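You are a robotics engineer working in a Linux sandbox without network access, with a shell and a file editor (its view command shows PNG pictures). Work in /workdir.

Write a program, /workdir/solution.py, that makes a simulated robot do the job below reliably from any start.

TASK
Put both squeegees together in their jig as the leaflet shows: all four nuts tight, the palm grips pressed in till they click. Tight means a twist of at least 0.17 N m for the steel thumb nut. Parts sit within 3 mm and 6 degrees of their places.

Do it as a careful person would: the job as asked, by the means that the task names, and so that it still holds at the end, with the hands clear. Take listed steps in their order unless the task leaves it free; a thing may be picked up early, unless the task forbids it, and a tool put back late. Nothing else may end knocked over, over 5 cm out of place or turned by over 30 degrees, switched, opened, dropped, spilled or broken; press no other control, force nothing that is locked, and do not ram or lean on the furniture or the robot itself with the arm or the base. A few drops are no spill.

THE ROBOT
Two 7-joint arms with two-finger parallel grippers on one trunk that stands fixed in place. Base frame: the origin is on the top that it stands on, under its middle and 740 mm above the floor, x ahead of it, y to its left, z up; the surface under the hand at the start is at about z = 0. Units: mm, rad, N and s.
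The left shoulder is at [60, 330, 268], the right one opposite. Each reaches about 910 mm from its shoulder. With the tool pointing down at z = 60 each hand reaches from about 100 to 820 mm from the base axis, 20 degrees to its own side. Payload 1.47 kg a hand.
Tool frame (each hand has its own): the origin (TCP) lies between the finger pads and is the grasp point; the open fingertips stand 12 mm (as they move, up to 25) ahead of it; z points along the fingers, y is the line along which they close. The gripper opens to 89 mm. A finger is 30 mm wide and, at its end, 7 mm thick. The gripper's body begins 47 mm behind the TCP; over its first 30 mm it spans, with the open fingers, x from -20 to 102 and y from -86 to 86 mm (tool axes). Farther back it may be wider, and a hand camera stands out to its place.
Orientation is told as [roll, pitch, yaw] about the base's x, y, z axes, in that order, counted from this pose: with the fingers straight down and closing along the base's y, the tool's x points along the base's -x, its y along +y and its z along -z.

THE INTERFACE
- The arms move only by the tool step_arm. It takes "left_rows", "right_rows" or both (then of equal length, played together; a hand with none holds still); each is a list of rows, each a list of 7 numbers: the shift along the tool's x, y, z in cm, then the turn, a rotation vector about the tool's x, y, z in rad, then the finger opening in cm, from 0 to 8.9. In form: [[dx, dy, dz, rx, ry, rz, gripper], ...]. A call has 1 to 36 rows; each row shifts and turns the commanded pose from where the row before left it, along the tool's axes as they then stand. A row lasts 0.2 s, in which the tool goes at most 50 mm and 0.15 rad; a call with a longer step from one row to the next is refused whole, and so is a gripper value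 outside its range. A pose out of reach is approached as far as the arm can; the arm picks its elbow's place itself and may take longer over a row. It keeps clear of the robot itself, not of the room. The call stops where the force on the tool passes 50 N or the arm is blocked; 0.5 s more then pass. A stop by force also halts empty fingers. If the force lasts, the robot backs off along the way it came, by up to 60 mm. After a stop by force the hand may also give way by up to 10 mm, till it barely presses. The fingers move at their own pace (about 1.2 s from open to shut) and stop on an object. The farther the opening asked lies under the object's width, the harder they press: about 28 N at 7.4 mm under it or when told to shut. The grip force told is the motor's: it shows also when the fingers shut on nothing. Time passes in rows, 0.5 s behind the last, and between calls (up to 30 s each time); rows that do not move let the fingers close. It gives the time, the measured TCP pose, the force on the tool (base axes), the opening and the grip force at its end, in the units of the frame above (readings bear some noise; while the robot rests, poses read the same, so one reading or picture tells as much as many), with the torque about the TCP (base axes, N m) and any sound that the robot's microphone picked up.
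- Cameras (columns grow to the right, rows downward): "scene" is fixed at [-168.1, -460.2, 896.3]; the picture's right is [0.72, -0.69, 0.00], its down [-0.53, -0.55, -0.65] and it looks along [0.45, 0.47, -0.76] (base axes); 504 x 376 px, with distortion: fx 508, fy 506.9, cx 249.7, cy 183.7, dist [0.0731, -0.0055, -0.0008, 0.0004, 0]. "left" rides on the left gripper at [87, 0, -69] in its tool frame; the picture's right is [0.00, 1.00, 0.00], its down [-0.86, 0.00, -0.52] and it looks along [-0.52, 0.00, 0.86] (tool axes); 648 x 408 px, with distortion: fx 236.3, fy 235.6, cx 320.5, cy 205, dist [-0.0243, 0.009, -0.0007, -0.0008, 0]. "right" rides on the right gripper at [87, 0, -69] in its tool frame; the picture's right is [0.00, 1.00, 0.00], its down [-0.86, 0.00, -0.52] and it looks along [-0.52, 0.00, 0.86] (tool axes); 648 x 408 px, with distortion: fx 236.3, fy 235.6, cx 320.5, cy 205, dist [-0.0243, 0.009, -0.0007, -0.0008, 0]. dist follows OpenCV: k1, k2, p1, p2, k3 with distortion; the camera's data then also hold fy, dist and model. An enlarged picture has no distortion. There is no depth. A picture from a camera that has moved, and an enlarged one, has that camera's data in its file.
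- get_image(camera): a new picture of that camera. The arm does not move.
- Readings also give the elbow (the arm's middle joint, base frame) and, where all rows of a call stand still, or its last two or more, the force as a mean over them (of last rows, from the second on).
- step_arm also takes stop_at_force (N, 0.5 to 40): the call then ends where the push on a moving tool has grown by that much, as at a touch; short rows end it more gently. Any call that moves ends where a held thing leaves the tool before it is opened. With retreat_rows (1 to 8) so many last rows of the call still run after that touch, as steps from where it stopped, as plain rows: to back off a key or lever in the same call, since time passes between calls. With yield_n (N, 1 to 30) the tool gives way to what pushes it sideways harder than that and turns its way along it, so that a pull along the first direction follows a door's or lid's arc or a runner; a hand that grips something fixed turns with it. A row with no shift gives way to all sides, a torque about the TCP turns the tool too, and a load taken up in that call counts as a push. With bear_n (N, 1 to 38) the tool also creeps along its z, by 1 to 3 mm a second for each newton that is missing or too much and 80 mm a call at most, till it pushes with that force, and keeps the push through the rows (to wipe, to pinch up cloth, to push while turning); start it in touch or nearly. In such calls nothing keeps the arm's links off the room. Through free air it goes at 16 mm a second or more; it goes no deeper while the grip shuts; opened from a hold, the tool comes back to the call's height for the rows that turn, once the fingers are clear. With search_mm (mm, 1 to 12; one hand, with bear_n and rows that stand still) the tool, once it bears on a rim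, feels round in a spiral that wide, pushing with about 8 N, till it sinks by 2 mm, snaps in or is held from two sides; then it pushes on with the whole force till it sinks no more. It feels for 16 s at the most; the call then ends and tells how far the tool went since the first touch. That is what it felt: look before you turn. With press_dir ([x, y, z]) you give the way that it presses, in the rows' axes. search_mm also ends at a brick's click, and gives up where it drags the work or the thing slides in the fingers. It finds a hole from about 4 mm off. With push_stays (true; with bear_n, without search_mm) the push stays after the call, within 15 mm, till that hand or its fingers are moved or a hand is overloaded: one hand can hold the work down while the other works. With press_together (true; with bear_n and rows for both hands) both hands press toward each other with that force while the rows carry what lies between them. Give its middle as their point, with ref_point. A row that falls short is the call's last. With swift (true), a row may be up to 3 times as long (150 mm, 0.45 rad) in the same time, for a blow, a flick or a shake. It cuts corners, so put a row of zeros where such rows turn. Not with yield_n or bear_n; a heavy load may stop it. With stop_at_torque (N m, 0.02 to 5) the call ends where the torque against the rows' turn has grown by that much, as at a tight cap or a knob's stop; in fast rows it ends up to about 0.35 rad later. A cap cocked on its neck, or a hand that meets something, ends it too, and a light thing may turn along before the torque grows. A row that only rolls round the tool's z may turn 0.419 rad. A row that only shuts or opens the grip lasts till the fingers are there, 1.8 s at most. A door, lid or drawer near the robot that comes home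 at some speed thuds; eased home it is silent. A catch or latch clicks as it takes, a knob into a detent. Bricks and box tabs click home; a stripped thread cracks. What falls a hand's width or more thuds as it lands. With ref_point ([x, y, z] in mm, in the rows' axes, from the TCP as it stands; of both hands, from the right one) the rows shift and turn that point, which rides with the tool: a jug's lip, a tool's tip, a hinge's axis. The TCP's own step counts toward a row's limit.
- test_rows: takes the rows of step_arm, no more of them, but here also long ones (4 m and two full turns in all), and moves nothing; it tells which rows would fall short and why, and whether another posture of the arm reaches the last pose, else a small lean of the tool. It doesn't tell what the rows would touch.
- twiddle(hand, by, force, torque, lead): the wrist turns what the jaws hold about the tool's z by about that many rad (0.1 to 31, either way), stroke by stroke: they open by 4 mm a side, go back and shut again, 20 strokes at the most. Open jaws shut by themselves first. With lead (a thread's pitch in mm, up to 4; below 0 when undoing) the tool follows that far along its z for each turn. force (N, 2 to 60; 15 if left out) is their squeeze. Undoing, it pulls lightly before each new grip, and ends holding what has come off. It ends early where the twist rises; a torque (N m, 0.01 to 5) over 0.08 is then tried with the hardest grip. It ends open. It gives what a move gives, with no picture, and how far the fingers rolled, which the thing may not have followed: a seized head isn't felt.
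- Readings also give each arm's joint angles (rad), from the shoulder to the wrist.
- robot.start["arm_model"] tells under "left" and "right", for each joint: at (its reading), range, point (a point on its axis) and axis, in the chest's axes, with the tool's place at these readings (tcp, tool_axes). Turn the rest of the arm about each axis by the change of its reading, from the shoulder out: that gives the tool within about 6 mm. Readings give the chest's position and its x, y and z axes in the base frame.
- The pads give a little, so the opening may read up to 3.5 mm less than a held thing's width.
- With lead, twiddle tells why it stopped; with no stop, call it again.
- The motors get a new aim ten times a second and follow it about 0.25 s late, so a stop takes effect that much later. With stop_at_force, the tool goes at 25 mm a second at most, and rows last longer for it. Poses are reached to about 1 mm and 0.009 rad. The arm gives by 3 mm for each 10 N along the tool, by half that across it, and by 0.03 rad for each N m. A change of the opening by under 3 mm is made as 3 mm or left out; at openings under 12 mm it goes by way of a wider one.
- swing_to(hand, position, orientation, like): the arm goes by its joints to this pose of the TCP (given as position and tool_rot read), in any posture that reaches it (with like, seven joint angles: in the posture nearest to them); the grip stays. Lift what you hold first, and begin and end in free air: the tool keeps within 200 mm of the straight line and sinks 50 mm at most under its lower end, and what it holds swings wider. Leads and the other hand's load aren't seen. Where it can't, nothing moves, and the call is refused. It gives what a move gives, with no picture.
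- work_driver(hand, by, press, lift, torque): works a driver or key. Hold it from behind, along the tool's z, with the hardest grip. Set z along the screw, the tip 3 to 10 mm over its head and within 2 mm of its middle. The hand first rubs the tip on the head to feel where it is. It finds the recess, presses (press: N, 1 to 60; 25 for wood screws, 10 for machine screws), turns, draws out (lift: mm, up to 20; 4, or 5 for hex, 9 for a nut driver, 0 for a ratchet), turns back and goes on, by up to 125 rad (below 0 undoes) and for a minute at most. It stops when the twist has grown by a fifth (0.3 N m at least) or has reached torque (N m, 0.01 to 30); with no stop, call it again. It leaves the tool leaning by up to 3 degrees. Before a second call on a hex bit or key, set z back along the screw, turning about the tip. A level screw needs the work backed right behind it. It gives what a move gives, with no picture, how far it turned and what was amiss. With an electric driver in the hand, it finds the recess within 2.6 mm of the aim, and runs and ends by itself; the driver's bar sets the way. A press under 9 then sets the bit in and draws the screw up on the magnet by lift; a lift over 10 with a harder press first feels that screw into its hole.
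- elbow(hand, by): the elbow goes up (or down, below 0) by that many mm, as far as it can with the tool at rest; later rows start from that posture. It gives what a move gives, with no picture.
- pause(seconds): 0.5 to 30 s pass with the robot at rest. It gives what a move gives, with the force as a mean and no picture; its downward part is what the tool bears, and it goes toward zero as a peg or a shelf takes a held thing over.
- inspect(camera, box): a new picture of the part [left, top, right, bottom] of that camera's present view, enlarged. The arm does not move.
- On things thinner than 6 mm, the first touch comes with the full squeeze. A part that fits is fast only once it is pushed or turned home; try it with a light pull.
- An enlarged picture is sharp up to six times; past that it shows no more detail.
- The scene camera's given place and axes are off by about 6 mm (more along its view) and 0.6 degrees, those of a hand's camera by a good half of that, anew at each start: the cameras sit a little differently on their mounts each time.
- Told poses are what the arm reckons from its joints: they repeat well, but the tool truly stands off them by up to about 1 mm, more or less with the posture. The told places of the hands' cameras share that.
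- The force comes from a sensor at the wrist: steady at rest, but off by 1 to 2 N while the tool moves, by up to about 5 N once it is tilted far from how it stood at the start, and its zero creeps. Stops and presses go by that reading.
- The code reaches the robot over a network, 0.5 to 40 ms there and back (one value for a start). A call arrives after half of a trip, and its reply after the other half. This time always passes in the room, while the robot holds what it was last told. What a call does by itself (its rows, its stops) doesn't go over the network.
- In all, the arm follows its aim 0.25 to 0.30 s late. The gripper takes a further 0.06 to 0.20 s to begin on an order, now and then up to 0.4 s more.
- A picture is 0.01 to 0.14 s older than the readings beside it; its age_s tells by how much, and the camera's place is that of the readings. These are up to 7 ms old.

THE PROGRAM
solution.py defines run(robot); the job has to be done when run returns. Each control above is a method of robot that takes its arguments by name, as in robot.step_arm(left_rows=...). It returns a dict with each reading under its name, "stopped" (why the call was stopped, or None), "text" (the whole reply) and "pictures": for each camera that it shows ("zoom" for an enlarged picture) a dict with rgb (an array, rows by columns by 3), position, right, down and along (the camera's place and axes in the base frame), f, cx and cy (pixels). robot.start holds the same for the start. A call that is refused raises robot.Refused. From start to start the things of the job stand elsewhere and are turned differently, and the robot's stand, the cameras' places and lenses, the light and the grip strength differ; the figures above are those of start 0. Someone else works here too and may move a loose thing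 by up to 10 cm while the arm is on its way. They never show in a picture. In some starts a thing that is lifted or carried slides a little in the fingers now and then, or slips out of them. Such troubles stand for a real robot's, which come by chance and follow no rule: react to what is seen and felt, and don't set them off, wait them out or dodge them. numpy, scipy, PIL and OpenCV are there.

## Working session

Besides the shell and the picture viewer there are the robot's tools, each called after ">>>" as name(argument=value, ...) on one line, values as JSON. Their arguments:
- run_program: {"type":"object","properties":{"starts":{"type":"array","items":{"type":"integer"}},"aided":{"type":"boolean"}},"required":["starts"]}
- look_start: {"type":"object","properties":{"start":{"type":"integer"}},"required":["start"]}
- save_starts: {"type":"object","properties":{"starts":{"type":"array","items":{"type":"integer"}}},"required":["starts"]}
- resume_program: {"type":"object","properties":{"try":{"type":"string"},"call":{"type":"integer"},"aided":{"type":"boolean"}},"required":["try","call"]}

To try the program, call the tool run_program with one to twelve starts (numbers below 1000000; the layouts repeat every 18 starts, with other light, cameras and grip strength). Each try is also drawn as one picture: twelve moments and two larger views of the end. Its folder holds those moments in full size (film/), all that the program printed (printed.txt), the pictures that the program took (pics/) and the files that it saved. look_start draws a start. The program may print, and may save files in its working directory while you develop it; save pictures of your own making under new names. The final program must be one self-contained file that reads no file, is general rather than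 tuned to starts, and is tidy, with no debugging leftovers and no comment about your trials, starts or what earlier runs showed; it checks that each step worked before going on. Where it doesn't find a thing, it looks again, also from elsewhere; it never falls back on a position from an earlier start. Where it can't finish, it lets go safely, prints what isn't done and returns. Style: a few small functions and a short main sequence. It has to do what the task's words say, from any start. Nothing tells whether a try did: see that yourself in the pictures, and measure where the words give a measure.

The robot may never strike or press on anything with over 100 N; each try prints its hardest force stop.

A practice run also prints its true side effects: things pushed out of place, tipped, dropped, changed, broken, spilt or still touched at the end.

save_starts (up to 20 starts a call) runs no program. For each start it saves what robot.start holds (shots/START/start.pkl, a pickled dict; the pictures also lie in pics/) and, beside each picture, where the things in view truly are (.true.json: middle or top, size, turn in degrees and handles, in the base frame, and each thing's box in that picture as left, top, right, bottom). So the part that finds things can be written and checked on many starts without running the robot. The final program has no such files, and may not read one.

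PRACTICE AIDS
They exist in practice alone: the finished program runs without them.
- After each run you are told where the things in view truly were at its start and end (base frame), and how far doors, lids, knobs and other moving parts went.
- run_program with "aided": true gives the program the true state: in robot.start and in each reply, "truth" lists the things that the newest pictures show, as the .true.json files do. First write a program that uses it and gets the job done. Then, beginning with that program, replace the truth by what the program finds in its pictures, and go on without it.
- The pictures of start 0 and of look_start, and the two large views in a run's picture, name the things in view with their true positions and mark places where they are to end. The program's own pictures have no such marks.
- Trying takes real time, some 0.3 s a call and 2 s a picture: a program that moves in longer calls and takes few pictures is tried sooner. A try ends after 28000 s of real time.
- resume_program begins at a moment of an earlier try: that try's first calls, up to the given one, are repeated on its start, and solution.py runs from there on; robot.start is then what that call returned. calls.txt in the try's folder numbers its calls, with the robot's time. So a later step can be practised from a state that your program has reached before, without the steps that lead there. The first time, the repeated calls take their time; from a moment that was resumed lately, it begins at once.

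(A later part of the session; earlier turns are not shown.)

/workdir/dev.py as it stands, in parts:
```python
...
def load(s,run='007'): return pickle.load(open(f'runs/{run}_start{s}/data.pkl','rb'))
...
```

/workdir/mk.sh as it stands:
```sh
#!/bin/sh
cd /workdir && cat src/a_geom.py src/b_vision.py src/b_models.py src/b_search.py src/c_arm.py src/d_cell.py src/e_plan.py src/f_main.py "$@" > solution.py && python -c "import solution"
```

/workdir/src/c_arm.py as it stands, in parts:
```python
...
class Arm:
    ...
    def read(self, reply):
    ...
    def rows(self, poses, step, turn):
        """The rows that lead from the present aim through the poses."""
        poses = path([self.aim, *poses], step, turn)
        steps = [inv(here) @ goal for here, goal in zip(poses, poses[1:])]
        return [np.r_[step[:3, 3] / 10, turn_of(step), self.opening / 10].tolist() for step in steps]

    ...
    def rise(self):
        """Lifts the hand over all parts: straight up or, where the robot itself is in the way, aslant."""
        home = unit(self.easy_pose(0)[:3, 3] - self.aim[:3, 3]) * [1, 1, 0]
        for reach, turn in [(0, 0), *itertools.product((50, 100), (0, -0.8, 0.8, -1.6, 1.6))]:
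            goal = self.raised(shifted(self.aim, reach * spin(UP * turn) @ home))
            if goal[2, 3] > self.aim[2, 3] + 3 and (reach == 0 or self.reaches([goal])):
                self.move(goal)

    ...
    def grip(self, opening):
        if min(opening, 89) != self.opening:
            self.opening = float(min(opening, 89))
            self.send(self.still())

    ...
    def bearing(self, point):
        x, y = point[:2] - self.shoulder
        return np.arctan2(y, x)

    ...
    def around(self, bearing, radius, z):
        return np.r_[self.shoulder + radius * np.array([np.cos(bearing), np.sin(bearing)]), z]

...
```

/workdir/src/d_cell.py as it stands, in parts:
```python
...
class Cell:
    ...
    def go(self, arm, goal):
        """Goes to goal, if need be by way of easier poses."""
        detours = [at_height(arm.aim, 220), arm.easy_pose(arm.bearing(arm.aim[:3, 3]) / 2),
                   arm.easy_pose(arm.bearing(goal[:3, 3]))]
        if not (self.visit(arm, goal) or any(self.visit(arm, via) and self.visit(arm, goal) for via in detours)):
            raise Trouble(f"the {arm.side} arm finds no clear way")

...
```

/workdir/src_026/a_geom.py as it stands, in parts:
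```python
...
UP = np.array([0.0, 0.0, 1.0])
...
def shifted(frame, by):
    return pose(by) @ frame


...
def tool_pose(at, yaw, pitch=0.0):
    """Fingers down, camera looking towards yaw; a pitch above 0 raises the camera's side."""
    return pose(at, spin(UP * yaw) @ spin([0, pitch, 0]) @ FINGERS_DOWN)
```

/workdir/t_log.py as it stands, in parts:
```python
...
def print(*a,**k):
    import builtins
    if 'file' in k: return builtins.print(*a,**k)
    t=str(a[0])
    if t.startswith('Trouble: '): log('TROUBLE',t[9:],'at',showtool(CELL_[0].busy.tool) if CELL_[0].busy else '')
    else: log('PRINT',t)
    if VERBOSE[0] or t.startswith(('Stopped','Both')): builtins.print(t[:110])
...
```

```bash
cd /workdir && grep -n "FIND thumb" runs/029_start13/log.txt | head -3; awk '/FIND thumb/{f=1} f' runs/029_start13/log.txt | cut -c1-230 | grep -v "in hand" | head -130
```

```text
112:[463 638s] FIND thumb nut
119:[482 658s] FIND thumb nut
123:[553 662s] FIND thumb nut
[463 638s] FIND thumb nut
[468 645s] examine thumb nut [ 130. -402.   16.] 0.95 right -> [ 127.3 -401.7    0.3] y-38.2 sc 0.78 | true d[-0.7 -0.7  0.3] y-91.0 tilt0
[470 645s]  plan right open 37 cost 3.5+1.9+0.0 from [ 131.9 -406.6   33. ] y133.2 lean[29.2 27.4] to [ 396.7 -401.    46.4] y180.0 lean[ 0.  40.1] ASIDE calls 2
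[473 649s]      ~ elbow {'hand': 'right', 'by': 100} [-0.283, -0.382, -0.585, 2.892] [-13.9, -339.0, 556.1]
[475 651s]   last look [ 0.4 -0.3 -0. ]r[0. 0. 0.] sc 0.86
[479 656s] TROUBLE the right arm falls short of its goal at [ 132.6 -406.4   75.5] y132.9 lean[29.3 27.4]
[480 657s]      ~ step_arm {} | right hand out of reach, approached as far as the arm can: row 1 (row 1: the arm would meet the robot's body; short by 30.0 mm and 0.0 rad)
[482 658s] FIND thumb nut
[487 662s] examine thumb nut [ 127. -401.    9.] 1.9 right -> [ 127.5 -401.7    0.7] y-39.0 sc 0.82 | true d[-0.5 -0.7  0.7] y-91.0 tilt0
[553 662s]  plan None calls 66
[553 662s] TROUBLE no arm can take the thumb nut to its place at [ 120.8 -466.   124.8] y133.6 lean[22.8 21.9]
[553 662s] FIND thumb nut
[558 671s] examine thumb nut [ 128. -402.   10.] 1.9 right -> [ 127.6 -401.7    0.4] y-49.9 sc 0.77 | true d[-0.4 -0.7  0.4] y-91.0 tilt0
[624 671s]  plan None calls 66
[624 671s] TROUBLE no arm can take the thumb nut to its place at [ 121.6 -466.9  124.9] y133.3 lean[22.9 21.7]
[624 671s] FIND thumb nut
[629 681s] examine thumb nut [ 128. -402.    9.] 1.9 right -> [ 127.7 -402.     0.6] y-53.0 sc 0.82 | true d[-0.3 -1.   0.6] y-91.0 tilt0
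[695 681s]  plan None calls 66
[695 681s] TROUBLE no arm can take the thumb nut to its place at [ 121.5 -466.3  124.7] y133.3 lean[22.8 21.5]
[695 681s] FIND thumb nut
[717 710s]      ~ elbow {'hand': 'right', 'by': 100} [-0.688, -0.494, -0.326, 2.339] [-24.0, -282.1, 549.9]
[724 716s] survey ['[565.4 -29.3   0. ] y-89.3 lean[-0.3 26.4]'] jig ; short ho ; long hol ; orange r ; green ru ; short cl 0.46 0.35; long cla ; palm gri 0.85 0.78 0.40; thumb nu 0.92 0.90 0.88 0.83 0.62
[729 730s] examine thumb nut [270. 278.  16.] 0.92 right -> [271.7 278.9   8.8] y165.7 sc 0.86 | true d[ 1.7 -1.1  0.8] y-3.0 tilt0
[733 740s]  plan left open 37 cost 0.0+1.9+0.0 from [271.7 278.9  42.4] y166.4 to [294.8 -62.9  85.7] y120.3 seat calls 4
[737 745s]   last look [ 0.2 -1.5 -0. ]r[0. 0. 0.] sc 0.82
[744 757s]   picked: w 23.1 hold off [-0.6 -0.  -0.8]r[-0.   0.1 -0.1]
[748 762s]      ~ elbow {'hand': 'left', 'by': 100} [2.073, 0.202, -1.178, 2.32] [65.1, 238.0, 551.1]
[752 765s]      ~ elbow {'hand': 'left', 'by': 100} [2.306, 0.169, -1.155, 2.334] [48.8, 246.0, 552.9]
[753 765s]   sight [-0.2  0.7  0.4]r[ 0.   0.  -0.5] sc 0.8 load sc 0.86
[758 771s]    lowered True over goal 9.1 part vs seat [0.1 0.5 6.1]r[-0.1  0.   0.1]
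[761 775s] FIND thumb nut
[768 785s] examine thumb nut [ 248. -360.   16.] 0.9 right -> [ 249.6 -360.4    8.4] y-41.1 sc 0.82 | true d[-0.4 -0.4  0.4] y-90.0 tilt0
[770 785s]  plan right open 37 cost 0.0+4.9+0.0 from [ 249.6 -360.4   42. ] y170.9 to [295.5  21.5  86.1] y-120.2 seat calls 2
[773 790s]      ~ elbow {'hand': 'right', 'by': -90} [-0.449, -0.956, 0.447, 3.147] [-121.0, -217.9, 476.1]
[774 790s]   last look [-0.1  0.   0. ]r[ 0.  0. -0.] sc 0.85
[779 800s] TROUBLE the right arm does not get down far enough at [ 249.4 -360.7   79.5] y171.0
[780 801s] FIND thumb nut
[785 805s] examine thumb nut [ 250. -360.   17.] 1.9 right -> [ 249.6 -360.2    8.5] y-50.4 sc 0.89 | true d[-0.4 -0.2  0.5] y-90.0 tilt0
[787 805s]  plan right open 37 cost 1.5+0.2+0.0 from [ 248.7 -360.1   43.1] y171.0 lean[ 2.7 17. ] to [ 389.1 -401.    48.4] y180.0 lean[ 0.  17.2] ASIDE calls 2
[790 811s]   last look [ 0.3  0.3 -0. ]r[0. 0. 0.] sc 0.85
[794 819s]   picked: w 23.1 hold off [0.6 0.3 0.7]r[-0. -0. -0.]
[798 825s]    lowered True over goal 14.3 part vs seat [-341.5   86.5  -34.4]r[ 0.2 -0.3 60.1]
[800 828s] FIND thumb nut
[805 832s] examine thumb nut [ 390. -402.   17.] 2.0 right -> [ 390.  -402.     9.2] y4.3 sc 0.88 | true d[-1.  -1.   1.2] y-81.0 tilt0
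[807 832s]  plan right open 37 cost 0.0+0.0+0.0 from [ 390.  -402.    42.9] y167.7 to [295.5  21.5  86.1] y-120.2 seat calls 2
[811 839s]   last look [-0.4  0.2 -0. ]r[0. 0. 0.] sc 0.85
[818 851s]   picked: w 23.1 hold off [ 0.3  0.3 -0.9]r[ 0.1 -0.3 -0.2]
[822 856s]      ~ elbow {'hand': 'right', 'by': 100} [-0.04, -0.115, 1.157, 2.475] [49.2, -281.1, 562.1]
[826 859s]      ~ elbow {'hand': 'right', 'by': 100} [-0.152, -0.054, 0.997, 2.454] [79.0, -288.1, 561.9]
[827 859s]   sight [ 0.1 -0.  -0. ]r[-0.   0.   0.5] sc 0.76 load sc 0.8
[830 862s]      ~ elbow {'hand': 'right', 'by': 100} [-0.075, 0.072, 1.058, 2.389] [109.9, -288.0, 558.0]
[833 866s]    lowered True over goal 9.7 part vs seat [-0.1 -0.1  6.7]r[ 0.  -0.1 -0.2]
[836 870s] FIND thumb nut
[841 876s] examine thumb nut [ 130. -404.   16.] 0.88 right -> [ 127.8 -401.9    0.8] y-38.3 sc 0.77 | true d[-0.2 -0.9  0.8] y-91.0 tilt0
[907 876s]  plan None calls 66
[907 876s] TROUBLE no arm can take the thumb nut to its place at [ 124.4 -468.5  131.7] y133.6 lean[22.8 21.6]
[907 876s] FIND thumb nut
[912 886s] examine thumb nut [ 128. -402.   10.] 1.9 right -> [ 127.4 -401.6    0.3] y-23.0 sc 0.81 | true d[-0.6 -0.6  0.3] y-91.0 tilt0
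[978 886s]  plan None calls 66
[978 886s] TROUBLE no arm can take the thumb nut to its place at [ 121.4 -466.8  124.7] y133.5 lean[23.3 21.8]
[978 886s] FIND thumb nut
[983 896s] examine thumb nut [ 127. -402.    9.] 1.9 right -> [ 127.6 -402.     0.9] y-17.5 sc 0.79 | true d[-0.4 -1.   0.9] y-91.0 tilt0
[1049 896s]  plan None calls 66
[1049 896s] TROUBLE no arm can take the thumb nut to its place at [ 120.9 -466.2  125.2] y133.1 lean[22.9 21.5]
[1049 896s] FIND thumb nut
[1054 905s] examine thumb nut [ 128. -402.   10.] 1.9 right -> [ 127.6 -401.9    0.9] y-39.2 sc 0.83 | true d[-0.4 -0.9  0.9] y-91.0 tilt0
[1120 905s]  plan None calls 66
[1120 905s] TROUBLE no arm can take the thumb nut to its place at [ 121.  -466.2  125. ] y133.2 lean[22.9 21.4]
[1120 905s] FIND thumb nut
[1148 942s]      ~ elbow {'hand': 'right', 'by': 100} [-0.005, -1.07, 0.789, 2.463] [-179.1, -292.0, 441.1]
[1149 942s] survey ['[561.4 -31.3   0. ] y-89.3 lean[-0.3 26.4]'] jig ; short ho 0.38; long hol ; orange r ; green ru ; short cl ; long cla 0.38; palm gri 0.94 0.85 0.36; thumb nu 0.94 0.89 0.62 0.61 0.60
[1154 955s] examine thumb nut [ 130. -402.   16.] 0.94 right -> [ 127.8 -401.9    0.7] y-41.1 sc 0.76 | true d[-0.2 -0.9  0.7] y-91.0 tilt0
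[1220 955s]  plan None calls 66
[1220 955s] TROUBLE no arm can take the thumb nut to its place at [ 124.9 -466.8  131.6] y134.1 lean[22.6 21.8]
[1220 955s] FIND thumb nut
[1225 964s] examine thumb nut [ 128. -402.   10.] 1.9 right -> [ 127.5 -401.8    0.3] y-29.8 sc 0.76 | true d[-0.5 -0.8  0.3] y-91.0 tilt0
[1291 964s]  plan None calls 66
[1291 964s] TROUBLE no arm can take the thumb nut to its place at [ 121.4 -466.1  125.8] y133.4 lean[22.8 22. ]
[1291 964s] FIND thumb nut
[1296 974s] examine thumb nut [ 127. -402.    9.] 1.9 right -> [ 128.1 -402.2    1.1] y-48.4 sc 0.82 | true d[ 0.1 -1.2  1.1] y-91.0 tilt0
[1362 974s]  plan None calls 66
[1362 974s] TROUBLE no arm can take the thumb nut to its place at [ 121.6 -466.6  124.9] y133.0 lean[22.9 21.6]
[1362 974s] FIND thumb nut
[1367 984s] examine thumb nut [ 128. -402.   10.] 1.9 right -> [ 127.8 -401.7    0.8] y-61.6 sc 0.82 | true d[-0.2 -0.7  0.8] y-91.0 tilt0
[1433 984s]  plan None calls 66
[1433 984s] TROUBLE no arm can take the thumb nut to its place at [ 121.5 -466.6  125.6] y133.5 lean[22.9 21.9]
[1433 984s] FIND thumb nut
[1461 1019s] survey ['[563.4 -31.3   0. ] y-89.3 lean[-0.3 26.4]'] jig ; short ho 0.36; long hol ; orange r ; green ru ; short cl 0.37; long cla 0.36; palm gri 0.84 0.82 0.41; thumb nu 0.96 0.93 0.64 0.61 0.57
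[1466 1033s] examine thumb nut [ 130. -402.   16.] 0.96 right -> [ 127.9 -402.2    1.3] y-82.2 sc 0.78 | true d[-0.1 -1.2  1.3] y-91.0 tilt0
[1532 1033s]  plan None calls 66
[1532 1033s] TROUBLE no arm can take the thumb nut to its place at [ 124.5 -467.3  132.2] y134.2 lean[22.6 22. ]
[1532 1033s] FIND thumb nut
[1537 1042s] examine thumb nut [ 128. -402.   10.] 1.9 right -> [ 127.9 -402.2    1. ] y85.1 sc 0.65 | true d[-0.1 -1.2  1. ] y-91.0 tilt0
[1603 1042s]  plan None calls 66
[1603 1042s] TROUBLE no arm can take the thumb nut to its place at [ 120.9 -466.6  126.5] y133.2 lean[23.1 21.8]
[1603 1042s] FIND thumb nut
[1608 1052s] examine thumb nut [ 128. -402.   10.] 1.9 right -> [ 127.9 -402.     0.9] y-51.6 sc 0.80 | true d[-0.1 -1.   0.9] y-91.0 tilt0
[1674 1052s]  plan None calls 66
[1674 1052s] TROUBLE no arm can take the thumb nut to its place at [ 120.5 -466.4  125.5] y133.1 lean[22.8 21.6]
[1674 1052s] FIND thumb nut
[1679 1062s] examine thumb nut [ 128. -402.   10.] 1.9 right -> [ 127.4 -401.7    0.6] y-49.7 sc 0.77 | true d[-0.6 -0.7  0.6] y-91.0 tilt0
[1745 1062s]  plan None calls 66
[1745 1062s] TROUBLE no arm can take the thumb nut to its place at [ 121.2 -466.7  126.2] y133.5 lean[23.  21.8]
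[1745 1062s] FAILED the thumb nut could not be fitted
[1745 1062s] PRINT Stopped: the thumb nut could not be fitted
[1745 1062s] FIND palm grip
[1773 1096s] survey ['[563.4 -31.3   0. ] y-89.3 lean[-0.3 26.4]'] jig ; short ho 0.35; long hol ; orange r ; green ru ; short cl 0.40; long cla ; palm gri 0.84 0.82 0.40; thumb nu 0.96 0.91 0.64 0.60 0.57
[1776 1107s]      ~ elbow {'hand': 'right', 'by': 100} [-0.391, -0.494, 0.653, 2.66] [-22.0, -262.1, 546.0]
[1779 1109s] examine palm grip [ 250. -246.   17.] 0.84 right -> [ 250.2 -245.8    9. ] y89.8 sc 1.26 | true d[ 0.2 -0.8  1. ] y-90.0 tilt0
[1781 1109s]  plan right open 40 cost 0.0+3.1+0.1 from [ 250.2 -245.8   41.6] y-90.2 to [335.9 -20.6  76.9] y-89.7 seat calls 2
[1784 1118s]      ~ elbow {'hand': 'right', 'by': -90} [1.21, -1.168, -1.011, 3.037] [10.0, -587.9, 408.9]
[1786 1119s]   last look [-0.6 -0.2 -0. ]r[-0.   0.   0.5] sc 0.88
[1792 1130s]   picked: w 26.0 hold off [-0.3  1.   0.9]r[0.1 0.1 0.1]
[1796 1134s]      ~ elbow {'hand': 'right', 'by': 100} [1.794, -0.26, -0.897, 2.595] [110.0, -364.1, 560.2]
[1800 1137s]      ~ elbow {'hand': 'right', 'by': 100} [1.77, 0.145, -1.065, 2.332] [92.0, -255.0, 554.0]
[1801 1137s]   sight [ 0.6 -0.7 -0. ]r[0.  0.  0.2] sc 0.78 load sc 0.74
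[1804 1141s]      ~ elbow {'hand': 'right', 'by': 100} [1.873, 0.051, -1.026, 2.424] [89.8, -277.0, 558.8]
[1810 1148s]    lowered True over goal 4.9 part vs seat [ 0.7 -0.1  1.9]r[ 0.3 -0.4 -0.2]
[1817 1156s]      ~ elbow {'hand': 'right', 'by': 100} [1.958, 0.061, -1.114, 2.428] [87.9, -273.9, 559.1]
[1818 1159s]    lowered True over goal 3.3 z 81.1
[1819 1161s]      ~ step_arm {'bear_n': 38} | heard: snap
[1819 1161s]    pressed by [ 0.5  0.3 -1.3] z 79.8
[1822 1164s]    push -1.0 clicks [False, True]
[1822 1164s] FIND palm grip
[1827 1169s] examine palm grip [226. 150.  17.] 0.82 right -> [227.6 150.    8.6] y103.7 sc 1.16 | true d[ 0.6 -1.   0.6] y-76.0 tilt0
[1829 1169s]  plan right open 40 cost 0.0+0.1+0.2 from [227.6 150.   41.2] y-76.3 to [457.6 -20.7  76.5] y-90.2 seat calls 2
[1833 1176s]   last look [ 0.   0.3 -0. ]r[-0.   0.   0.1] sc 0.81
[1837 1184s]   picked: w 26.0 hold off [ 0.1 -0.  -0.6]r[-0.1  0.1 -0.2]
[1840 1187s] DROPPED palm grip row 2 at [344.4  20.7 107.4] y-85.3
[1841 1189s]   sight failed 0.81
```

```bash
cd /workdir && cat t_near.py; for s in 11 8 6; do grep -n "plan.*lean\[.*ASIDE" runs/029_start$s/log.txt | cut -c1-220; done; ls runs/028_start13 runs/027_start13; cat runs/028_start13/printed.txt | head -80; cat kin.py | head -60
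```

```text
def run(robot):
    import re
    out=open('near.txt','w')
    cell=Cell(robot)
    for arm in cell.arms: arm.move(at_height(arm.aim,340))
    for arm in cell.arms: cell.go(arm,arm.rest)
    other,arm=cell.arms; cell.use(arm)
    print(other.joints,other.elbow,file=out)
    def test(poses):
        try: t=robot.test_rows(right_rows=arm.rows(poses,1000,1.5))['text']
        except robot.Refused as e: return 'REF'
        if 'fall short' not in t: return 'ok'
        return ('B' if 'body' in t else 'A' if 'other arm' in t else '?')+re.findall(r'short by ([\d.]+)',t)[0]
    def limit(make,lo=60,hi=260):
        why=''
        if test([make(300),make(hi)])!='ok': return 'none'
        while hi-lo>3.2:
            m=(lo+hi)/2; t=test([make(300),make(m)])
            if t=='ok': hi=m
            else: lo=m; why=t[0]
        return f'{hi:.0f}{why}'
    for bearing in (-1.57,-0.8,0):
        for name,yaw in (('front',np.pi),('knuckle',np.pi/2),('camera',0.)):
            yaw=bearing+yaw
            try: cell.go(arm,tool_pose(other.around(bearing,300,150),yaw))
            except Trouble as e: print(bearing,name,e,file=out); continue
            for opening in ((30,89) if name=='knuckle' else (30,)):
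                arm.grip(opening)
                print(bearing,name,opening,[(z,limit(lambda r:tool_pose(other.around(bearing,r,z),yaw))) for z in (33,70,110,200)],file=out,flush=True)
71:[334 451s]  plan left open 40 ROUGH cost 6.9+2.6+0.5 from [431.  -37.9  62.9] y90.3 lean[ 0.  -3.7] to [385.9 258.   46.7] y90.0 ASIDE calls 2
123:[516 704s]  plan left open 37 cost 2.5+0.2+0.0 from [122.4 189.6  35.2] y114.0 lean[26.2 11.6] to [390.2 261.   48. ] y180.0 lean[ 0.  28.6] ASIDE calls 2
162:[685 972s]  plan left open 37 cost 3.5+1.5+0.0 from [108.7 235.2  33.7] y117.2 lean[35.7 18.3] to [394.7 261.   46.4] y180.0 lean[ 0.  40.1] ASIDE calls 2
49:[238 317s]  plan right open 62 ROUGH cost 3.5+1.4+0.9 from [ 229.7 -179.4   48.7] y-97.8 lean[ 1.4 10.2] to [ 338.  -282.    39.8] y90.0 ASIDE calls 2
111:[447 628s]  plan left open 37 cost 2.5+0.9+0.0 from [ 76.2 217.3  34.4] y98.2 lean[28.4  4.1] to [340.2 309.   48. ] y180.0 lean[ 0.  28.6] ASIDE calls 2
121:[491 708s]  plan right open 37 cost 9.7+0.2+0.0 from [345.3 339.9  38. ] y-116.6 lean[ 43.5 -21.8] to [ 355.2 -458.9   42.8] y150.0 lean[10.  17.4] ASIDE calls 4
129:[527 788s]  plan right open 37 cost 1.6+0.3+0.0 from [ 345.3 -459.9   38.5] y166.7 lean[ -2.9 -12.3] to [ 345.2 -453.1   43.8] y150.0 lean[14.9 25.8] ASIDE calls 2
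142:[579 858s]  plan right open 37 cost 3.5+0.9+0.0 from [  72.8 -437.7   32.9] y96.8 lean[39.8  4.7] to [ 343.8 -452.4   46.4] y150.0 lean[20.1 34.7] ASIDE calls 2
158:[639 933s]  plan right open 37 cost 2.5+0.2+0.0 from [ 212.4 -374.8   42.5] y163.6 lean[ 8.1 27.5] to [ 339.9 -450.1   48. ] y150.0 lean[14.3 24.8] ASIDE calls 2
171:[695 1002s]  plan left open 37 cost 31.2+2.0+0.0 from [139.9 203.   32.5] y168.9 lean[ 3.9 19.7] to [341.8 136.8  45. ] y150.0 lean[10.  17.4] ASIDE calls 2
184:[750 1126s]  plan left open 37 cost 6.4+4.5+0.0 from [127.5 158.   28.7] y171.7 lean[ -8.5 -58.4] to [347.8 133.3  45.2] y150.0 lean[4.9 8.4] ASIDE calls 4
241:[944 1403s]  plan left open 89 cost 4.3+0.4+0.0 from [326.6 310.1  29.9] y-109.0 lean[-19.    6.5] to [ 335.  -273.8   35.5] y120.0 lean[-41.7 -24.1] ASIDE calls 2
146:[591 809s]  plan left open 37 cost 2.5+1.2+0.0 from [ 72.3 222.   34.8] y96.5 lean[28.5  3.2] to [380.2 387.   48. ] y180.0 lean[ 0.  28.6] ASIDE calls 2
156:[634 895s]  plan right open 37 cost 9.7+0.4+0.0 from [332.1 385.8  38.2] y-107.0 lean[ 46.6 -14.2] to [ 409.8 -399.    42.8] y180.0 lean[ 0.  20.1] ASIDE calls 4
163:[656 929s]  plan right open 37 cost 1.6+0.1+0.0 from [ 397.9 -399.4   37.7] y-175.4 lean[  1.  -12.6] to [ 398.3 -399.    43.8] y180.0 lean[ 0.  29.8] ASIDE calls 2
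178:[714 1007s]  plan left open 37 cost 2.5+0.2+0.0 from [207.9 353.7  42.9] y-170.9 lean[-4.5 28.3] to [380.2 387.   48. ] y180.0 lean[ 0.  28.6] ASIDE calls 2
runs/027_start13:
calls.txt
film
film.png
near.txt
pics
printed.txt
solution.py

runs/028_start13:
calls.txt
film
film.png
near.txt
pics
printed.txt
solution.py
import numpy as np, pickle
from scipy.spatial.transform import Rotation as Rot
from base import down
st=pickle.load(open('shots/0/start.pkl','rb'))
class Arm:
    def __init__(s,h):
        m=st['arm_model'][h]; c=np.array(st['chest position'])
        s.q0=np.array(m['at']); s.lim=np.array(m['range']); s.P=np.array(m['point'])+c; s.A=np.array(m['axis']); s.tcp=np.array(m['tcp'])+c; s.R=np.array(m['tool_axes']).T
    def fk(s,q):
        Rs=Rot.from_rotvec(s.A*(q-s.q0)[:,None]).as_matrix()
        R=np.eye(3); t=np.zeros(3); P=[];A=[]
        for i in range(7):
            P.append(R@s.P[i]+t); A.append(R@s.A[i])
            t=t+R@(s.P[i]-Rs[i]@s.P[i]); R=R@Rs[i]
        return R@s.tcp+t,R@s.R,np.array(P),np.array(A)
    def ik(s,p,Rt,q,margin=0.03):
        q=q.copy()
        for it in range(80):
            x,R,P,A=s.fk(q)
            e=np.r_[p-x,200*Rot.from_matrix(Rt@R.T).as_rotvec()]
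            if np.linalg.norm(e)<0.3: return q
            J=np.vstack([np.cross(A,x-P).T,200*A.T])
            d=J.T@np.linalg.solve(J@J.T+100*np.eye(6),e)
            d*=min(1,0.4/np.abs(d).max())
            q=np.clip(q+d,s.lim[:,0]+margin,s.lim[:,1]-margin)
        return None
if __name__=='__main__':
    np.set_printoptions(precision=2,suppress=True,linewidth=150)
    for h in('left','right'):
        a=Arm(h); x,R,P,A=a.fk(np.zeros(7)); print(h,x,'\n',np.c_[P,A].round(1),'\n',R)
    a=Arm('left'); rng=np.random.default_rng(0)
    for tgt in ([242,372,60],[210,330,30]):
        sols=[]
        for k in range(150):
            q=a.ik(np.array(tgt,float),down(1.57),rng.uniform(a.lim[:,0],a.lim[:,1]))
            if q is not None: sols.append(q)
        sols.sort(key=lambda q:(q[5]))
        print(tgt,len(sols))
        for q in sols[::max(1,len(sols)//14)]: 
            x,R,P,A=a.fk(q); print(q,'elbow',P[3].round(),'wrist',P[4].round())
```

```bash
cd /workdir && sed -n '465,483p' runs/029_start13/calls.txt | cut -c1-300; ls runs/029_start13 | head -30; ls runs/029_start13/film
```

```text
465 642.8 s step_arm
466 642.8 s inspect
467 644.6 s step_arm
468 644.6 s inspect
469 646.2 s test_rows
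470 646.2 s test_rows
471 646.2 s test_rows
472 648.2 s step_arm
473 649.2 s elbow
474 650.6 s step_arm
475 650.6 s inspect
476 652.0 s step_arm
477 653.4 s step_arm
478 654.8 s step_arm
479 656.2 s step_arm
480 656.9 s step_arm
481 657.0 s test_rows
482 658.5 s step_arm
483 658.6 s test_rows
calls.txt
film
film.png
first.pkl
log.txt
o0137_sight.jpg
o0148_landed.jpg
o0153_examine.jpg
o0170_held.jpg
o0243_sight.jpg
o0254_landed.jpg
o0259_examine.jpg
o0318_sight.jpg
o0329_landed.jpg
o0334_examine.jpg
o0487_examine.jpg
o0558_examine.jpg
o0629_examine.jpg
o0785_examine.jpg
o0805_examine.jpg
o0912_examine.jpg
o0983_examine.jpg
o1054_examine.jpg
o1225_examine.jpg
o1296_examine.jpg
o1367_examine.jpg
o1537_examine.jpg
o1608_examine.jpg
o1679_examine.jpg
o1841_sight.jpg
00_0s.png
01_66s.png
02_121s.png
03_174s.png
04_290s.png
05_444s.png
06_691s.png
07_901s.png
08_1112s.png
09_1301s.png
10_1606s.png
11_1923s.png
```

```bash
cd /workdir && cat runs/028_start13/near.txt; echo; cat runs/027_start13/near.txt | head -60; python -c "
import pickle,numpy as np
np.set_printoptions(precision=2,suppress=True,linewidth=150)
st=pickle.load(open('shots/0/start.pkl','rb'))
for h in ('left','right'):
    m=st['arm_model'][h]; print(h,np.array(m['range']).T)
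"
```

```text
[-0.171, -0.731, -0.59, 2.244, -0.38, 1.536, -0.623] [-106.1, 331.1, 514.9]
-1.57 front 30 [(33, 'none'), (70, 'none'), (110, '244?'), (200, '204A')]
-1.57 knuckle the right arm finds no clear way
-1.57 camera 30 [(33, 'none'), (70, 'none'), (110, '179A'), (200, '251A')]
-0.8 front 30 [(33, '148A'), (70, '148A'), (110, '148A'), (200, '163A')]
-0.8 knuckle 30 [(33, '144A'), (70, '148A'), (110, '154A'), (200, '166A')]
-0.8 knuckle 89 [(33, '160B'), (70, '154B'), (110, '154A'), (200, '188A')]
-0.8 camera 30 [(33, '176B'), (70, '176B'), (110, '172A'), (200, '207A')]
0 front the right arm finds no clear way
0 knuckle the right arm finds no clear way
0 camera the right arm finds no clear way

bearing 0.64 [-0.126, -0.271, -0.532, 2.667, -0.202, 0.721, 0.152]
96 -0.5 0 AXIAL ok 
      VERT ok
96 -0.5 0.5 AXIAL left hand would fall short: row 3 (row 3: the arm would meet the robot's body; short by 14.0 mm and 0.0 rad; no clear posture reaches the last pose from here; it does with the tool turned by [0.087, 0.209, -0.122] rad about the base axes) 
      VERT left hand would fall short: row 2, 3, 4, 5 (row 2: the arm would meet the robot's body; short by 6.0 mm and 0.0 rad; no clear posture reaches the last pose from here; it does with the tool turned by [0.087, 0.209, -0.122] rad about the base axes)
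96 -0.5 -0.5 AXIAL left hand would fall short: row 3 (row 3: the arm would meet the robot's body; short by 37.0 mm and 0.0 rad; no clear posture reaches the last pose from here) 
      VERT left hand would fall short: row 2, 3, 4, 5 (row 2: the arm would meet the robot's body; short by 14.0 mm and 0.0 rad; no clear posture reaches the last pose from here)
96 -0.7 0 AXIAL ok 
      VERT ok
96 -0.7 0.5 AXIAL left hand would fall short: row 3 (row 3: the arm would meet the robot's body; short by 4.0 mm and 0.0 rad; no clear posture reaches the last pose from here; it does with the tool turned by [0.087, 0.175, -0.175] rad about the base axes) 
      VERT left hand would fall short: row 3, 4, 5 (row 3: the arm would meet the robot's body; short by 9.0 mm and 0.0 rad; no clear posture reaches the last pose from here; it does with the tool turned by [0.087, 0.175, -0.175] rad about the base axes)
96 -0.7 -0.5 AXIAL left hand would fall short: row 3 (row 3: the arm would meet the robot's body; short by 21.0 mm and 0.0 rad; no clear posture reaches the last pose from here; it does with the tool turned by [-0.401, -0.052, 0.332] rad about the base axes) 
      VERT left hand would fall short: row 2, 3, 4, 5 (row 2: the arm would meet the robot's body; short by 4.0 mm and 0.0 rad; no clear posture reaches the last pose from here; it does with the tool turned by [-0.401, -0.052, 0.332] rad about the base axes)
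96 0.8 0 AXIAL ok 
      VERT ok
96 0.8 0.5 AXIAL ok 
      VERT left hand would fall short: row 4 (row 4: the arm would meet the robot's body; short by 23.0 mm and 0.0 rad; another posture of the arm reaches the last pose)
96 0.8 -0.5 AXIAL left hand would fall short: row 6 (row 6: the arm would meet the robot's body; short by 17.0 mm and 0.0 rad; no clear posture reaches the last pose from here; it does with the tool turned by [-0.367, -0.052, 0.384] rad about the base axes) 
      VERT left hand would fall short: row 6, 7, 8 (row 6: the arm would meet the robot's body; short by 16.0 mm and 0.0 rad; no clear posture reaches the last pose from here; it does with the tool turned by [-0.367, -0.052, 0.384] rad about the base axes)
96 1.0 0 AXIAL ok 
      VERT ok
96 1.0 0.5 AXIAL ok 
      VERT ok
96 1.0 -0.5 AXIAL left hand would fall short: row 6 (row 6: the arm would meet the robot's body; short by 8.0 mm and 0.0 rad; no clear posture reaches the last pose from here; it does with the tool turned by [-0.14, -0.017, 0.227] rad about the base axes) 
      VERT left hand would fall short: row 6, 7, 8 (row 6: the arm would meet the robot's body; short by 12.0 mm and 0.0 rad; no clear posture reaches the last pose from here; it does with the tool turned by [-0.14, -0.017, 0.227] rad about the base axes)
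85 -0.5 0 AXIAL left hand would fall short: row 3 (row 3: the arm would meet the robot's body; short by 7.0 mm and 0.0 rad; no clear posture reaches the last pose from here; it does with the tool turned by [-0.192, -0.14, 0.122] rad about the base axes) 
      VERT left hand would fall short: row 3, 4, 5 (row 3: the arm would meet the robot's body; short by 11.0 mm and 0.0 rad; no clear posture reaches the last pose from here; it does with the tool turned by [-0.192, -0.14, 0.122] rad about the base axes)
85 -0.5 0.5 AXIAL left hand would fall short: row 3 (row 3: the arm would meet the robot's body; short by 31.0 mm and 0.0 rad; no clear posture reaches the last pose from here) 
      VERT left hand would fall short: row 2, 3, 4, 5 (row 2: the arm would meet the robot's body; short by 25.0 mm and 0.0 rad; no clear posture reaches the last pose from here)
85 -0.5 -0.5 AXIAL left hand would fall short: row 3 (row 3: the arm would meet the robot's body; short by 58.0 mm and 0.0 rad; no clear posture reaches the last pose from here) 
      VERT left hand would fall short: row 2, 3, 4, 5 (row 2: the arm would meet the robot's body; short by 34.0 mm and 0.0 rad; no clear posture reaches the last pose from here)
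85 -0.7 0 AXIAL ok 
      VERT ok
85 -0.7 0.5 AXIAL left hand would fall short: row 3 (row 3: the arm would meet the robot's body; short by 17.0 mm and 0.0 rad; no clear posture reaches the last pose from here; it does with the tool turned by [0.175, 0.367, -0.332] rad about the base axes) 
      VERT left hand would fall short: row 2, 3, 4, 5 (row 2: the arm would meet the robot's body; short by 13.0 mm and 0.0 rad; no clear posture reaches the last pose from here; it does with the tool turned by [0.175, 0.367, -0.332] rad about the base axes)
85 -0.7 -0.5 AXIAL left hand would fall short: row 3 (row 3: the arm would meet the robot's body; short by 37.0 mm and 0.0 rad; no clear posture reaches the last pose from here) 
      VERT left hand would fall short: row 2, 3, 4, 5 (row 2: the arm would meet the robot's body; short by 18.0 mm and 0.0 rad; no clear posture reaches the last pose from here)
85 0.8 0 AXIAL ok 
      VERT ok
85 0.8 0.5 AXIAL left hand would fall short: row 5 (row 5: the arm would meet the robot's body; short by 11.0 mm and 0.0 rad; no clear posture reaches the last pose from here; it does with the tool turned by [-0.122, 0.192, -0.14] rad about the base axes) 
      VERT left hand would fall short: row 4, 5, 6, 7 (row 4: the arm would meet the robot's body; short by 21.0 mm and 0.0 rad; no clear posture reaches the last pose from here; it does with the tool turned by [-0.122, 0.192, -0.14] rad about the base axes)
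85 0.8 -0.5 AXIAL left hand would fall short: row 6 (row 6: the arm would meet the robot's body; short by 30.0 mm and 0.0 rad; no clear posture reaches the last pose from here) 
      VERT left hand would fall short: row 5, 6, 7, 8 (row 5: the arm would meet the robot's body; short by 14.0 mm and 0.0 rad; no clear posture reaches the last pose from here)
85 1.0 0 AXIAL ok 
      VERT left hand would fall short: row 4, 5 (row 4: the arm would meet the robot's body; short by 41.0 mm and 0.0 rad; another posture of the arm reaches the last pose)
85 1.0 0.5 AXIAL left hand would fall short: row 5 (row 5: the arm would meet the robot's body; short by 4.0 mm and 0.0 rad; no clear posture reaches the last pose from here; it does with the tool turned by [-0.122, 0.175, -0.157] rad about the base axes) 
      VERT left hand would fall short: row 4, 5, 6, 7 (row 4: the arm would meet the robot's body; short by 51.0 mm and 0.0 rad; no clear posture reaches the last pose from here; it does with the tool turned by [-0.122, 0.175, -0.157] rad about the base axes)
85 1.0 -0.5 AXIAL left hand would fall short: row 6 (row 6: the arm would meet the robot's body; short by 20.0 mm and 0.0 rad; no clear posture reaches the last pose from here; it does with the tool turned by [-0.279, -0.035, 0.436] rad about the base axes) 
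      VERT left hand would fall short: row 5, 6, 7, 8 (row 5: the arm would meet the robot's body; short by 6.0 mm and 0.0 rad; no clear posture reaches the last pose from here; it does with the tool turned by [-0.279, -0.035, 0.436] rad about the base axes)
bearing -1.1 [0.932, -0.236, 0.175, 2.67, 0.059, 0.705, -0.042]
96 -0.5 0 AXIAL ok 
      VERT ok
96 -0.5 0.5 AXIAL left hand would fall short: row 3 (row 3: the arm would meet the robot's body; short by 31.0 mm and 0.0 rad; no clear posture reaches the last pose from here) 
      VERT left hand would fall short: row 2, 3, 4, 5 (row 2: the arm would meet the robot's body; short by 4.0 mm and 0.0 rad; no clear posture reaches the last pose from here)
96 -0.5 -0.5 AXIAL ok 
      VERT ok
96 -0.7 0 AXIAL ok 
      VERT ok
96 -0.7 0.5 AXIAL left hand would fall short: row 3 (row 3: the arm would meet the robot's body; short by 17.0 mm and 0.0 rad; no clear posture reaches the last pose from here; it does with the tool turned by [0.332, -0.227, -0.332] rad about the base axes) 
      VERT left hand would fall short: row 3, 4, 5 (row 3: the arm would meet the robot's body; short by 16.0 mm and 0.0 rad; no clear posture reaches the last pose from here; it does with the tool turned by [0.332, -0.227, -0.332] rad about the base axes)
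left [[-3.05 -2.02 -3.05 -0.05 -3.05 -1.66 -3.05]
 [ 3.05  2.06  3.05  3.16  3.05  3.11  3.05]]
right [[-3.05 -2.02 -3.05 -0.05 -3.05 -1.66 -3.05]
 [ 3.05  2.06  3.05  3.16  3.05  3.11  3.05]]
```

View /workdir/runs/029_start13/film/06_691s.png

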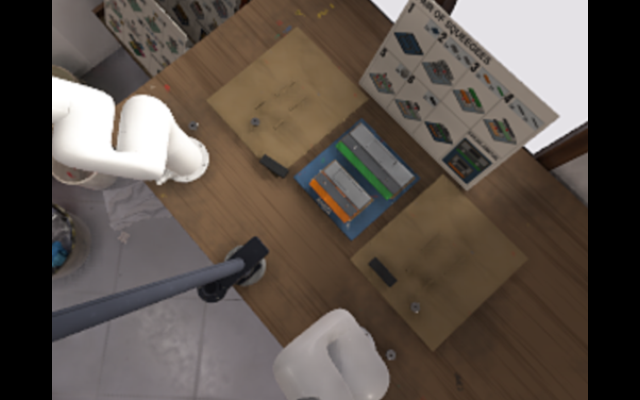

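```bash
cd /workdir && cat > t_probe.py <<'EOF'

def run(robot):
    import re, pickle
    out=open('near.txt','w')
    np.set_printoptions(precision=2,suppress=True,linewidth=200)
    first=pickle.load(open('/workdir/runs/029_start13/first.pkl','rb'))
    class R:
        start={**first,**{k:v for k,v in robot.start.items() if k not in('pictures','truth')}}
        def __getattr__(s,n): return getattr(robot,n)
    cell=Cell(R()); arm=cell.arms[1]; cell.busy=arm; arm.opening=37.
    P=lambda *a: print(*a,file=out,flush=True)
    P(arm.tool[:3,3],arm.joints,arm.elbow,arm.width, cell.arms[0].joints)
    def test(poses,step=1000):
        try: t=robot.test_rows(right_rows=arm.rows(poses,step,1.5))['text']
        except robot.Refused as e: return 'REF'
        if 'fall short' not in t: return 'ok'
        return t.split('\n')[0][28:150]
    b=arm.bearing(arm.tool[:3,3]); o=np.array([np.cos(b),np.sin(b),0]); s=np.cross(UP,o)
    for name,d in (('out',o),('in',-o),('side+',s),('side-',-s),('up',UP),('down',-UP)):
        for k in (3,10,30): P(name,k,test([shifted(arm.aim,d*k)]))
    for op in (0,25,31,45,60,89):
        arm.opening=float(op); P('opening',op,[test([shifted(arm.aim,UP*k)]) for k in (30,-40)])
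    arm.opening=37.
    for k in (0,2,4,8,15):
        P('out then vertical',k,[test([shifted(arm.aim,o*k),shifted(arm.aim,o*k+UP*z)]) for z in (30,-40)])
    for by in (-40,-40,-40,60,60,60):
        try: r=arm.read(robot.elbow(hand='right',by=by))
        except robot.Refused as e: P('REF',e); continue
        P('elbow',by,arm.joints,arm.elbow,[test([shifted(arm.aim,UP*k)]) for k in (30,-40)])
EOF
./mk.sh t_probe.py
```

```text
(no output)
```

>>> resume_program(try="029_start13", call=479)

```text
start 13: the program ran to its end; ended at 663 s after 58 calls; force stops 0; side effects: none; picture: runs/030_start13/film.png
truly, at the start (base frame, mm): squeegee jig middle [370.0, -20.0, 12.0], turned -90.0 degrees; long squeegee holder middle [541.0, 345.0, 25.0], turned 149.0 degrees; green squeegee rubber middle [389.0, -315.0, 20.0], turned -90.0 degrees; long clamp strip middle [314.0, 275.0, 19.0], turned -90.0 degrees; short squeegee holder middle [538.0, -369.0, 25.0], turned 126.0 degrees; orange squeegee rubber middle [389.0, 275.0, 20.0], turned -90.0 degrees; short clamp strip middle [314.0, -315.0, 19.0], turned -90.0 degrees; steel thumb nut middle [137.0, 387.0, 9.0], turned -105.0 degrees; steel thumb nut middle [271.0, 280.0, 17.0], turned -4.0 degrees; palm grip middle [227.0, 151.0, 16.0], turned -76.0 degrees; steel thumb nut middle [250.0, -360.0, 17.0], turned -90.0 degrees; steel thumb nut middle [128.0, -401.0, 9.0], turned -91.0 degrees; palm grip middle [250.0, -245.0, 16.0], turned -90.0 degrees; squeegees parts board middle [380.0, -315.0, 8.0], turned -90.0 degrees; squeegees parts board middle [380.0, 275.0, 8.0], turned -90.0 degrees; leaflet middle [659.0, -29.0, 133.0], turned -90.0 degrees
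truly, at the end (base frame, mm): squeegee jig middle [370.0, -20.0, 12.0], turned -90.0 degrees; long squeegee holder middle [440.0, -20.0, 35.0], turned -90.0 degrees; green squeegee rubber middle [408.0, -19.0, 30.0], turned -90.0 degrees; long clamp strip middle [417.0, -20.0, 38.0], turned -90.0 degrees; short squeegee holder middle [318.0, -20.0, 35.0], turned -90.0 degrees; orange squeegee rubber middle [286.0, -20.0, 30.0], turned -90.0 degrees; short clamp strip middle [294.0, -20.0, 38.0], turned -90.0 degrees; steel thumb nut middle [137.0, 387.0, 9.0], turned -105.0 degrees; steel thumb nut middle [270.0, 280.0, 17.0], turned -3.0 degrees; palm grip middle [227.0, 151.0, 16.0], turned -76.0 degrees; steel thumb nut middle [250.0, -360.0, 17.0], turned -90.0 degrees; steel thumb nut middle [128.0, -401.0, 9.0], turned -91.0 degrees; palm grip middle [250.0, -245.0, 16.0], turned -90.0 degrees; squeegees parts board middle [380.0, -315.0, 8.0], turned -90.0 degrees
```

```bash
cd /workdir && cat runs/030_start13/near.txt
```

```text
[ 132.6 -406.3   75.2] [-0.276, -0.368, -0.588, 2.896, -0.171, 1.272, 0.175] [-10.0, -340.0, 557.0] 36.8 [0.443, -1.129, -0.785, 2.178, -0.726, 1.857, -0.206]
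out 3 ok
out 10 ok
out 30 ok
in 3 ok
in 10  row 1 (row 1: the arm would meet the robot's body; short by 10.0 mm and 0.0 rad; no clear posture reaches the last pose f
in 30  row 1 (row 1: the arm would meet the robot's body; short by 30.0 mm and 0.0 rad; no clear posture reaches the last pose f
side+ 3 ok
side+ 10 ok
side+ 30  row 1 (row 1: the arm would meet the robot's body; short by 9.0 mm and 0.0 rad; no clear posture reaches the last pose fr
side- 3  row 1 (row 1: the arm would meet the robot's body; short by 3.0 mm and 0.0 rad; no clear posture reaches the last pose fr
side- 10  row 1 (row 1: the arm would meet the robot's body; short by 10.0 mm and 0.0 rad; no clear posture reaches the last pose f
side- 30  row 1 (row 1: the arm would meet the robot's body; short by 30.0 mm and 0.0 rad; another posture of the arm reaches the l
up 3 ok
up 10  row 1 (row 1: the arm would meet the robot's body; short by 7.0 mm and 0.0 rad; another posture of the arm reaches the la
up 30  row 1 (row 1: the arm would meet the robot's body; short by 27.0 mm and 0.0 rad; another posture of the arm reaches the l
down 3 ok
down 10 ok
down 30 ok
opening 0 [" row 1 (row 1: the arm would meet the robot's body; short by 27.0 mm and 0.0 rad; another posture of the arm reaches the l", 'ok']
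opening 25 [" row 1 (row 1: the arm would meet the robot's body; short by 27.0 mm and 0.0 rad; another posture of the arm reaches the l", 'ok']
opening 31 [" row 1 (row 1: the arm would meet the robot's body; short by 27.0 mm and 0.0 rad; another posture of the arm reaches the l", 'ok']
opening 45 [" row 1 (row 1: the arm would meet the robot's body; short by 27.0 mm and 0.0 rad; another posture of the arm reaches the l", 'ok']
opening 60 [" row 1 (row 1: the arm would meet the robot's body; short by 27.0 mm and 0.0 rad; another posture of the arm reaches the l", 'ok']
opening 89 [" row 1 (row 1: the arm would meet the robot's body; short by 27.0 mm and 0.0 rad; another posture of the arm reaches the l", 'ok']
out then vertical 0 [" row 2 (row 2: the arm would meet the robot's body; short by 27.0 mm and 0.0 rad; another posture of the arm reaches the l", 'ok']
out then vertical 2 ['ok', 'ok']
out then vertical 4 ['ok', 'ok']
out then vertical 8 ['ok', 'ok']
out then vertical 15 ['ok', 'ok']
elbow -40 [0.024, -0.482, -0.929, 2.887, -0.316, 1.311, 0.319] [-47.0, -375.0, 541.9] [" row 1 (row 1: the arm would meet the robot's body; short by 29.0 mm and 0.0 rad; another posture of the arm reaches the l", 'ok']
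elbow -40 [0.023, -0.48, -0.927, 2.889, -0.316, 1.311, 0.319] [-46.8, -374.0, 542.0] [" row 1 (row 1: the arm would meet the robot's body; short by 29.0 mm and 0.0 rad; another posture of the arm reaches the l", 'ok']
elbow -40 [0.023, -0.482, -0.927, 2.889, -0.316, 1.311, 0.319] [-46.8, -374.0, 542.0] [" row 1 (row 1: the arm would meet the robot's body; short by 29.0 mm and 0.0 rad; another posture of the arm reaches the l", 'ok']
elbow 60 [-0.279, -0.368, -0.585, 2.897, -0.169, 1.271, 0.173] [-10.2, -340.0, 557.1] [" row 1 (row 1: the arm would meet the robot's body; short by 27.0 mm and 0.0 rad; another posture of the arm reaches the l", 'ok']
elbow 60 [-0.621, -0.319, -0.209, 2.899, -0.054, 1.257, 0.061] [18.9, -313.9, 561.9] [" row 1 (row 1: the arm would meet the robot's body; short by 27.0 mm and 0.0 rad; another posture of the arm reaches the l", 'ok']
elbow 60 [-0.62, -0.319, -0.211, 2.899, -0.056, 1.257, 0.061] [18.1, -314.1, 562.2] [" row 1 (row 1: the arm would meet the robot's body; short by 27.0 mm and 0.0 rad; another posture of the arm reaches the l", 'ok']
```

```bash
cd /workdir && cat > t_probe.py <<'EOF'

def run(robot):
    import re, pickle
    out=open('near.txt','w')
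    np.set_printoptions(precision=2,suppress=True,linewidth=200)
    first=pickle.load(open('/workdir/runs/029_start13/first.pkl','rb'))
    class R:
        start={**first,**{k:v for k,v in robot.start.items() if k not in('pictures','truth')}}
        def __getattr__(s,n): return getattr(robot,n)
    cell=Cell(R()); arm=cell.arms[1]; cell.busy=arm; arm.opening=37.
    P=lambda *a: print(*a,file=out,flush=True)
    P(arm.shoulder, robot.start['chest position'],robot.start['chest axes'])
    arm.rise()
    def limit(arm,b,z,pitch,yaw):
        mk=lambda r,z: tool_pose(arm.around(b,r,z),b+yaw,pitch)
        rs=list(range(125,80,-2))
        rows=arm.rows([mk(170,z),mk(rs[0],z)],1000,1.5); n=len(rows)
        rows=arm.rows([mk(170,z)]+[mk(r,z) for r in rs],1000,1.5)
        t=robot.test_rows(**{arm.side+'_rows':rows})['text']
        if 'fall short' not in t: return 'ok'
        k,s=re.findall(r'\(row (\d+):.*?short by ([\d.]+)',t)[0]; k=int(k)
        return f'{rs[k-n]+float(s):.0f}' if k>=n else 'far'
    for arm,bs in ((cell.arms[1],(-0.8,0.3,1.2)),(cell.arms[0],(0.64,-1.1))):
      for b in bs:
        for pitch,yaw in ((-0.7,np.pi),(-0.5,np.pi),(1.05,0)):
            try: cell.go(arm,tool_pose(arm.around(b,200,130),b+yaw,pitch))
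            except Trouble as e: P(e); continue
            for op in (37,23):
                arm.grip(op)
                P(arm.side,b,pitch,op,[limit(arm,b,z,pitch,yaw) for z in (22,30,40,50,60,70,80,90,100,110,130)])
EOF
./mk.sh t_probe.py
```

```text
(no output)
```

>>> resume_program(try="029_start13", call=479)

```text
start 13: the program ran to its end; ended at 780 s after 398 calls; force stops 0; side effects: none; picture: runs/031_start13/film.png
truly, at the start (base frame, mm): squeegee jig middle [370.0, -20.0, 12.0], turned -90.0 degrees; long squeegee holder middle [541.0, 345.0, 25.0], turned 149.0 degrees; green squeegee rubber middle [389.0, -315.0, 20.0], turned -90.0 degrees; long clamp strip middle [314.0, 275.0, 19.0], turned -90.0 degrees; short squeegee holder middle [538.0, -369.0, 25.0], turned 126.0 degrees; orange squeegee rubber middle [389.0, 275.0, 20.0], turned -90.0 degrees; short clamp strip middle [314.0, -315.0, 19.0], turned -90.0 degrees; steel thumb nut middle [137.0, 387.0, 9.0], turned -105.0 degrees; steel thumb nut middle [271.0, 280.0, 17.0], turned -4.0 degrees; palm grip middle [227.0, 151.0, 16.0], turned -76.0 degrees; steel thumb nut middle [250.0, -360.0, 17.0], turned -90.0 degrees; steel thumb nut middle [128.0, -401.0, 9.0], turned -91.0 degrees; palm grip middle [250.0, -245.0, 16.0], turned -90.0 degrees; squeegees parts board middle [380.0, -315.0, 8.0], turned -90.0 degrees; squeegees parts board middle [380.0, 275.0, 8.0], turned -90.0 degrees; leaflet middle [659.0, -29.0, 133.0], turned -90.0 degrees
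truly, at the end (base frame, mm): squeegee jig middle [370.0, -20.0, 12.0], turned -90.0 degrees; long squeegee holder middle [440.0, -20.0, 35.0], turned -90.0 degrees; green squeegee rubber middle [408.0, -19.0, 30.0], turned -90.0 degrees; long clamp strip middle [417.0, -20.0, 38.0], turned -90.0 degrees; short squeegee holder middle [318.0, -20.0, 35.0], turned -90.0 degrees; orange squeegee rubber middle [286.0, -20.0, 30.0], turned -90.0 degrees; short clamp strip middle [294.0, -20.0, 38.0], turned -90.0 degrees; steel thumb nut middle [137.0, 387.0, 9.0], turned -105.0 degrees; steel thumb nut middle [270.0, 280.0, 17.0], turned -3.0 degrees; palm grip middle [227.0, 151.0, 16.0], turned -76.0 degrees; steel thumb nut middle [250.0, -360.0, 17.0], turned -90.0 degrees; steel thumb nut middle [128.0, -401.0, 9.0], turned -91.0 degrees; palm grip middle [250.0, -245.0, 16.0], turned -90.0 degrees; squeegees parts board middle [380.0, 275.0, 8.0], turned -90.0 degrees
```

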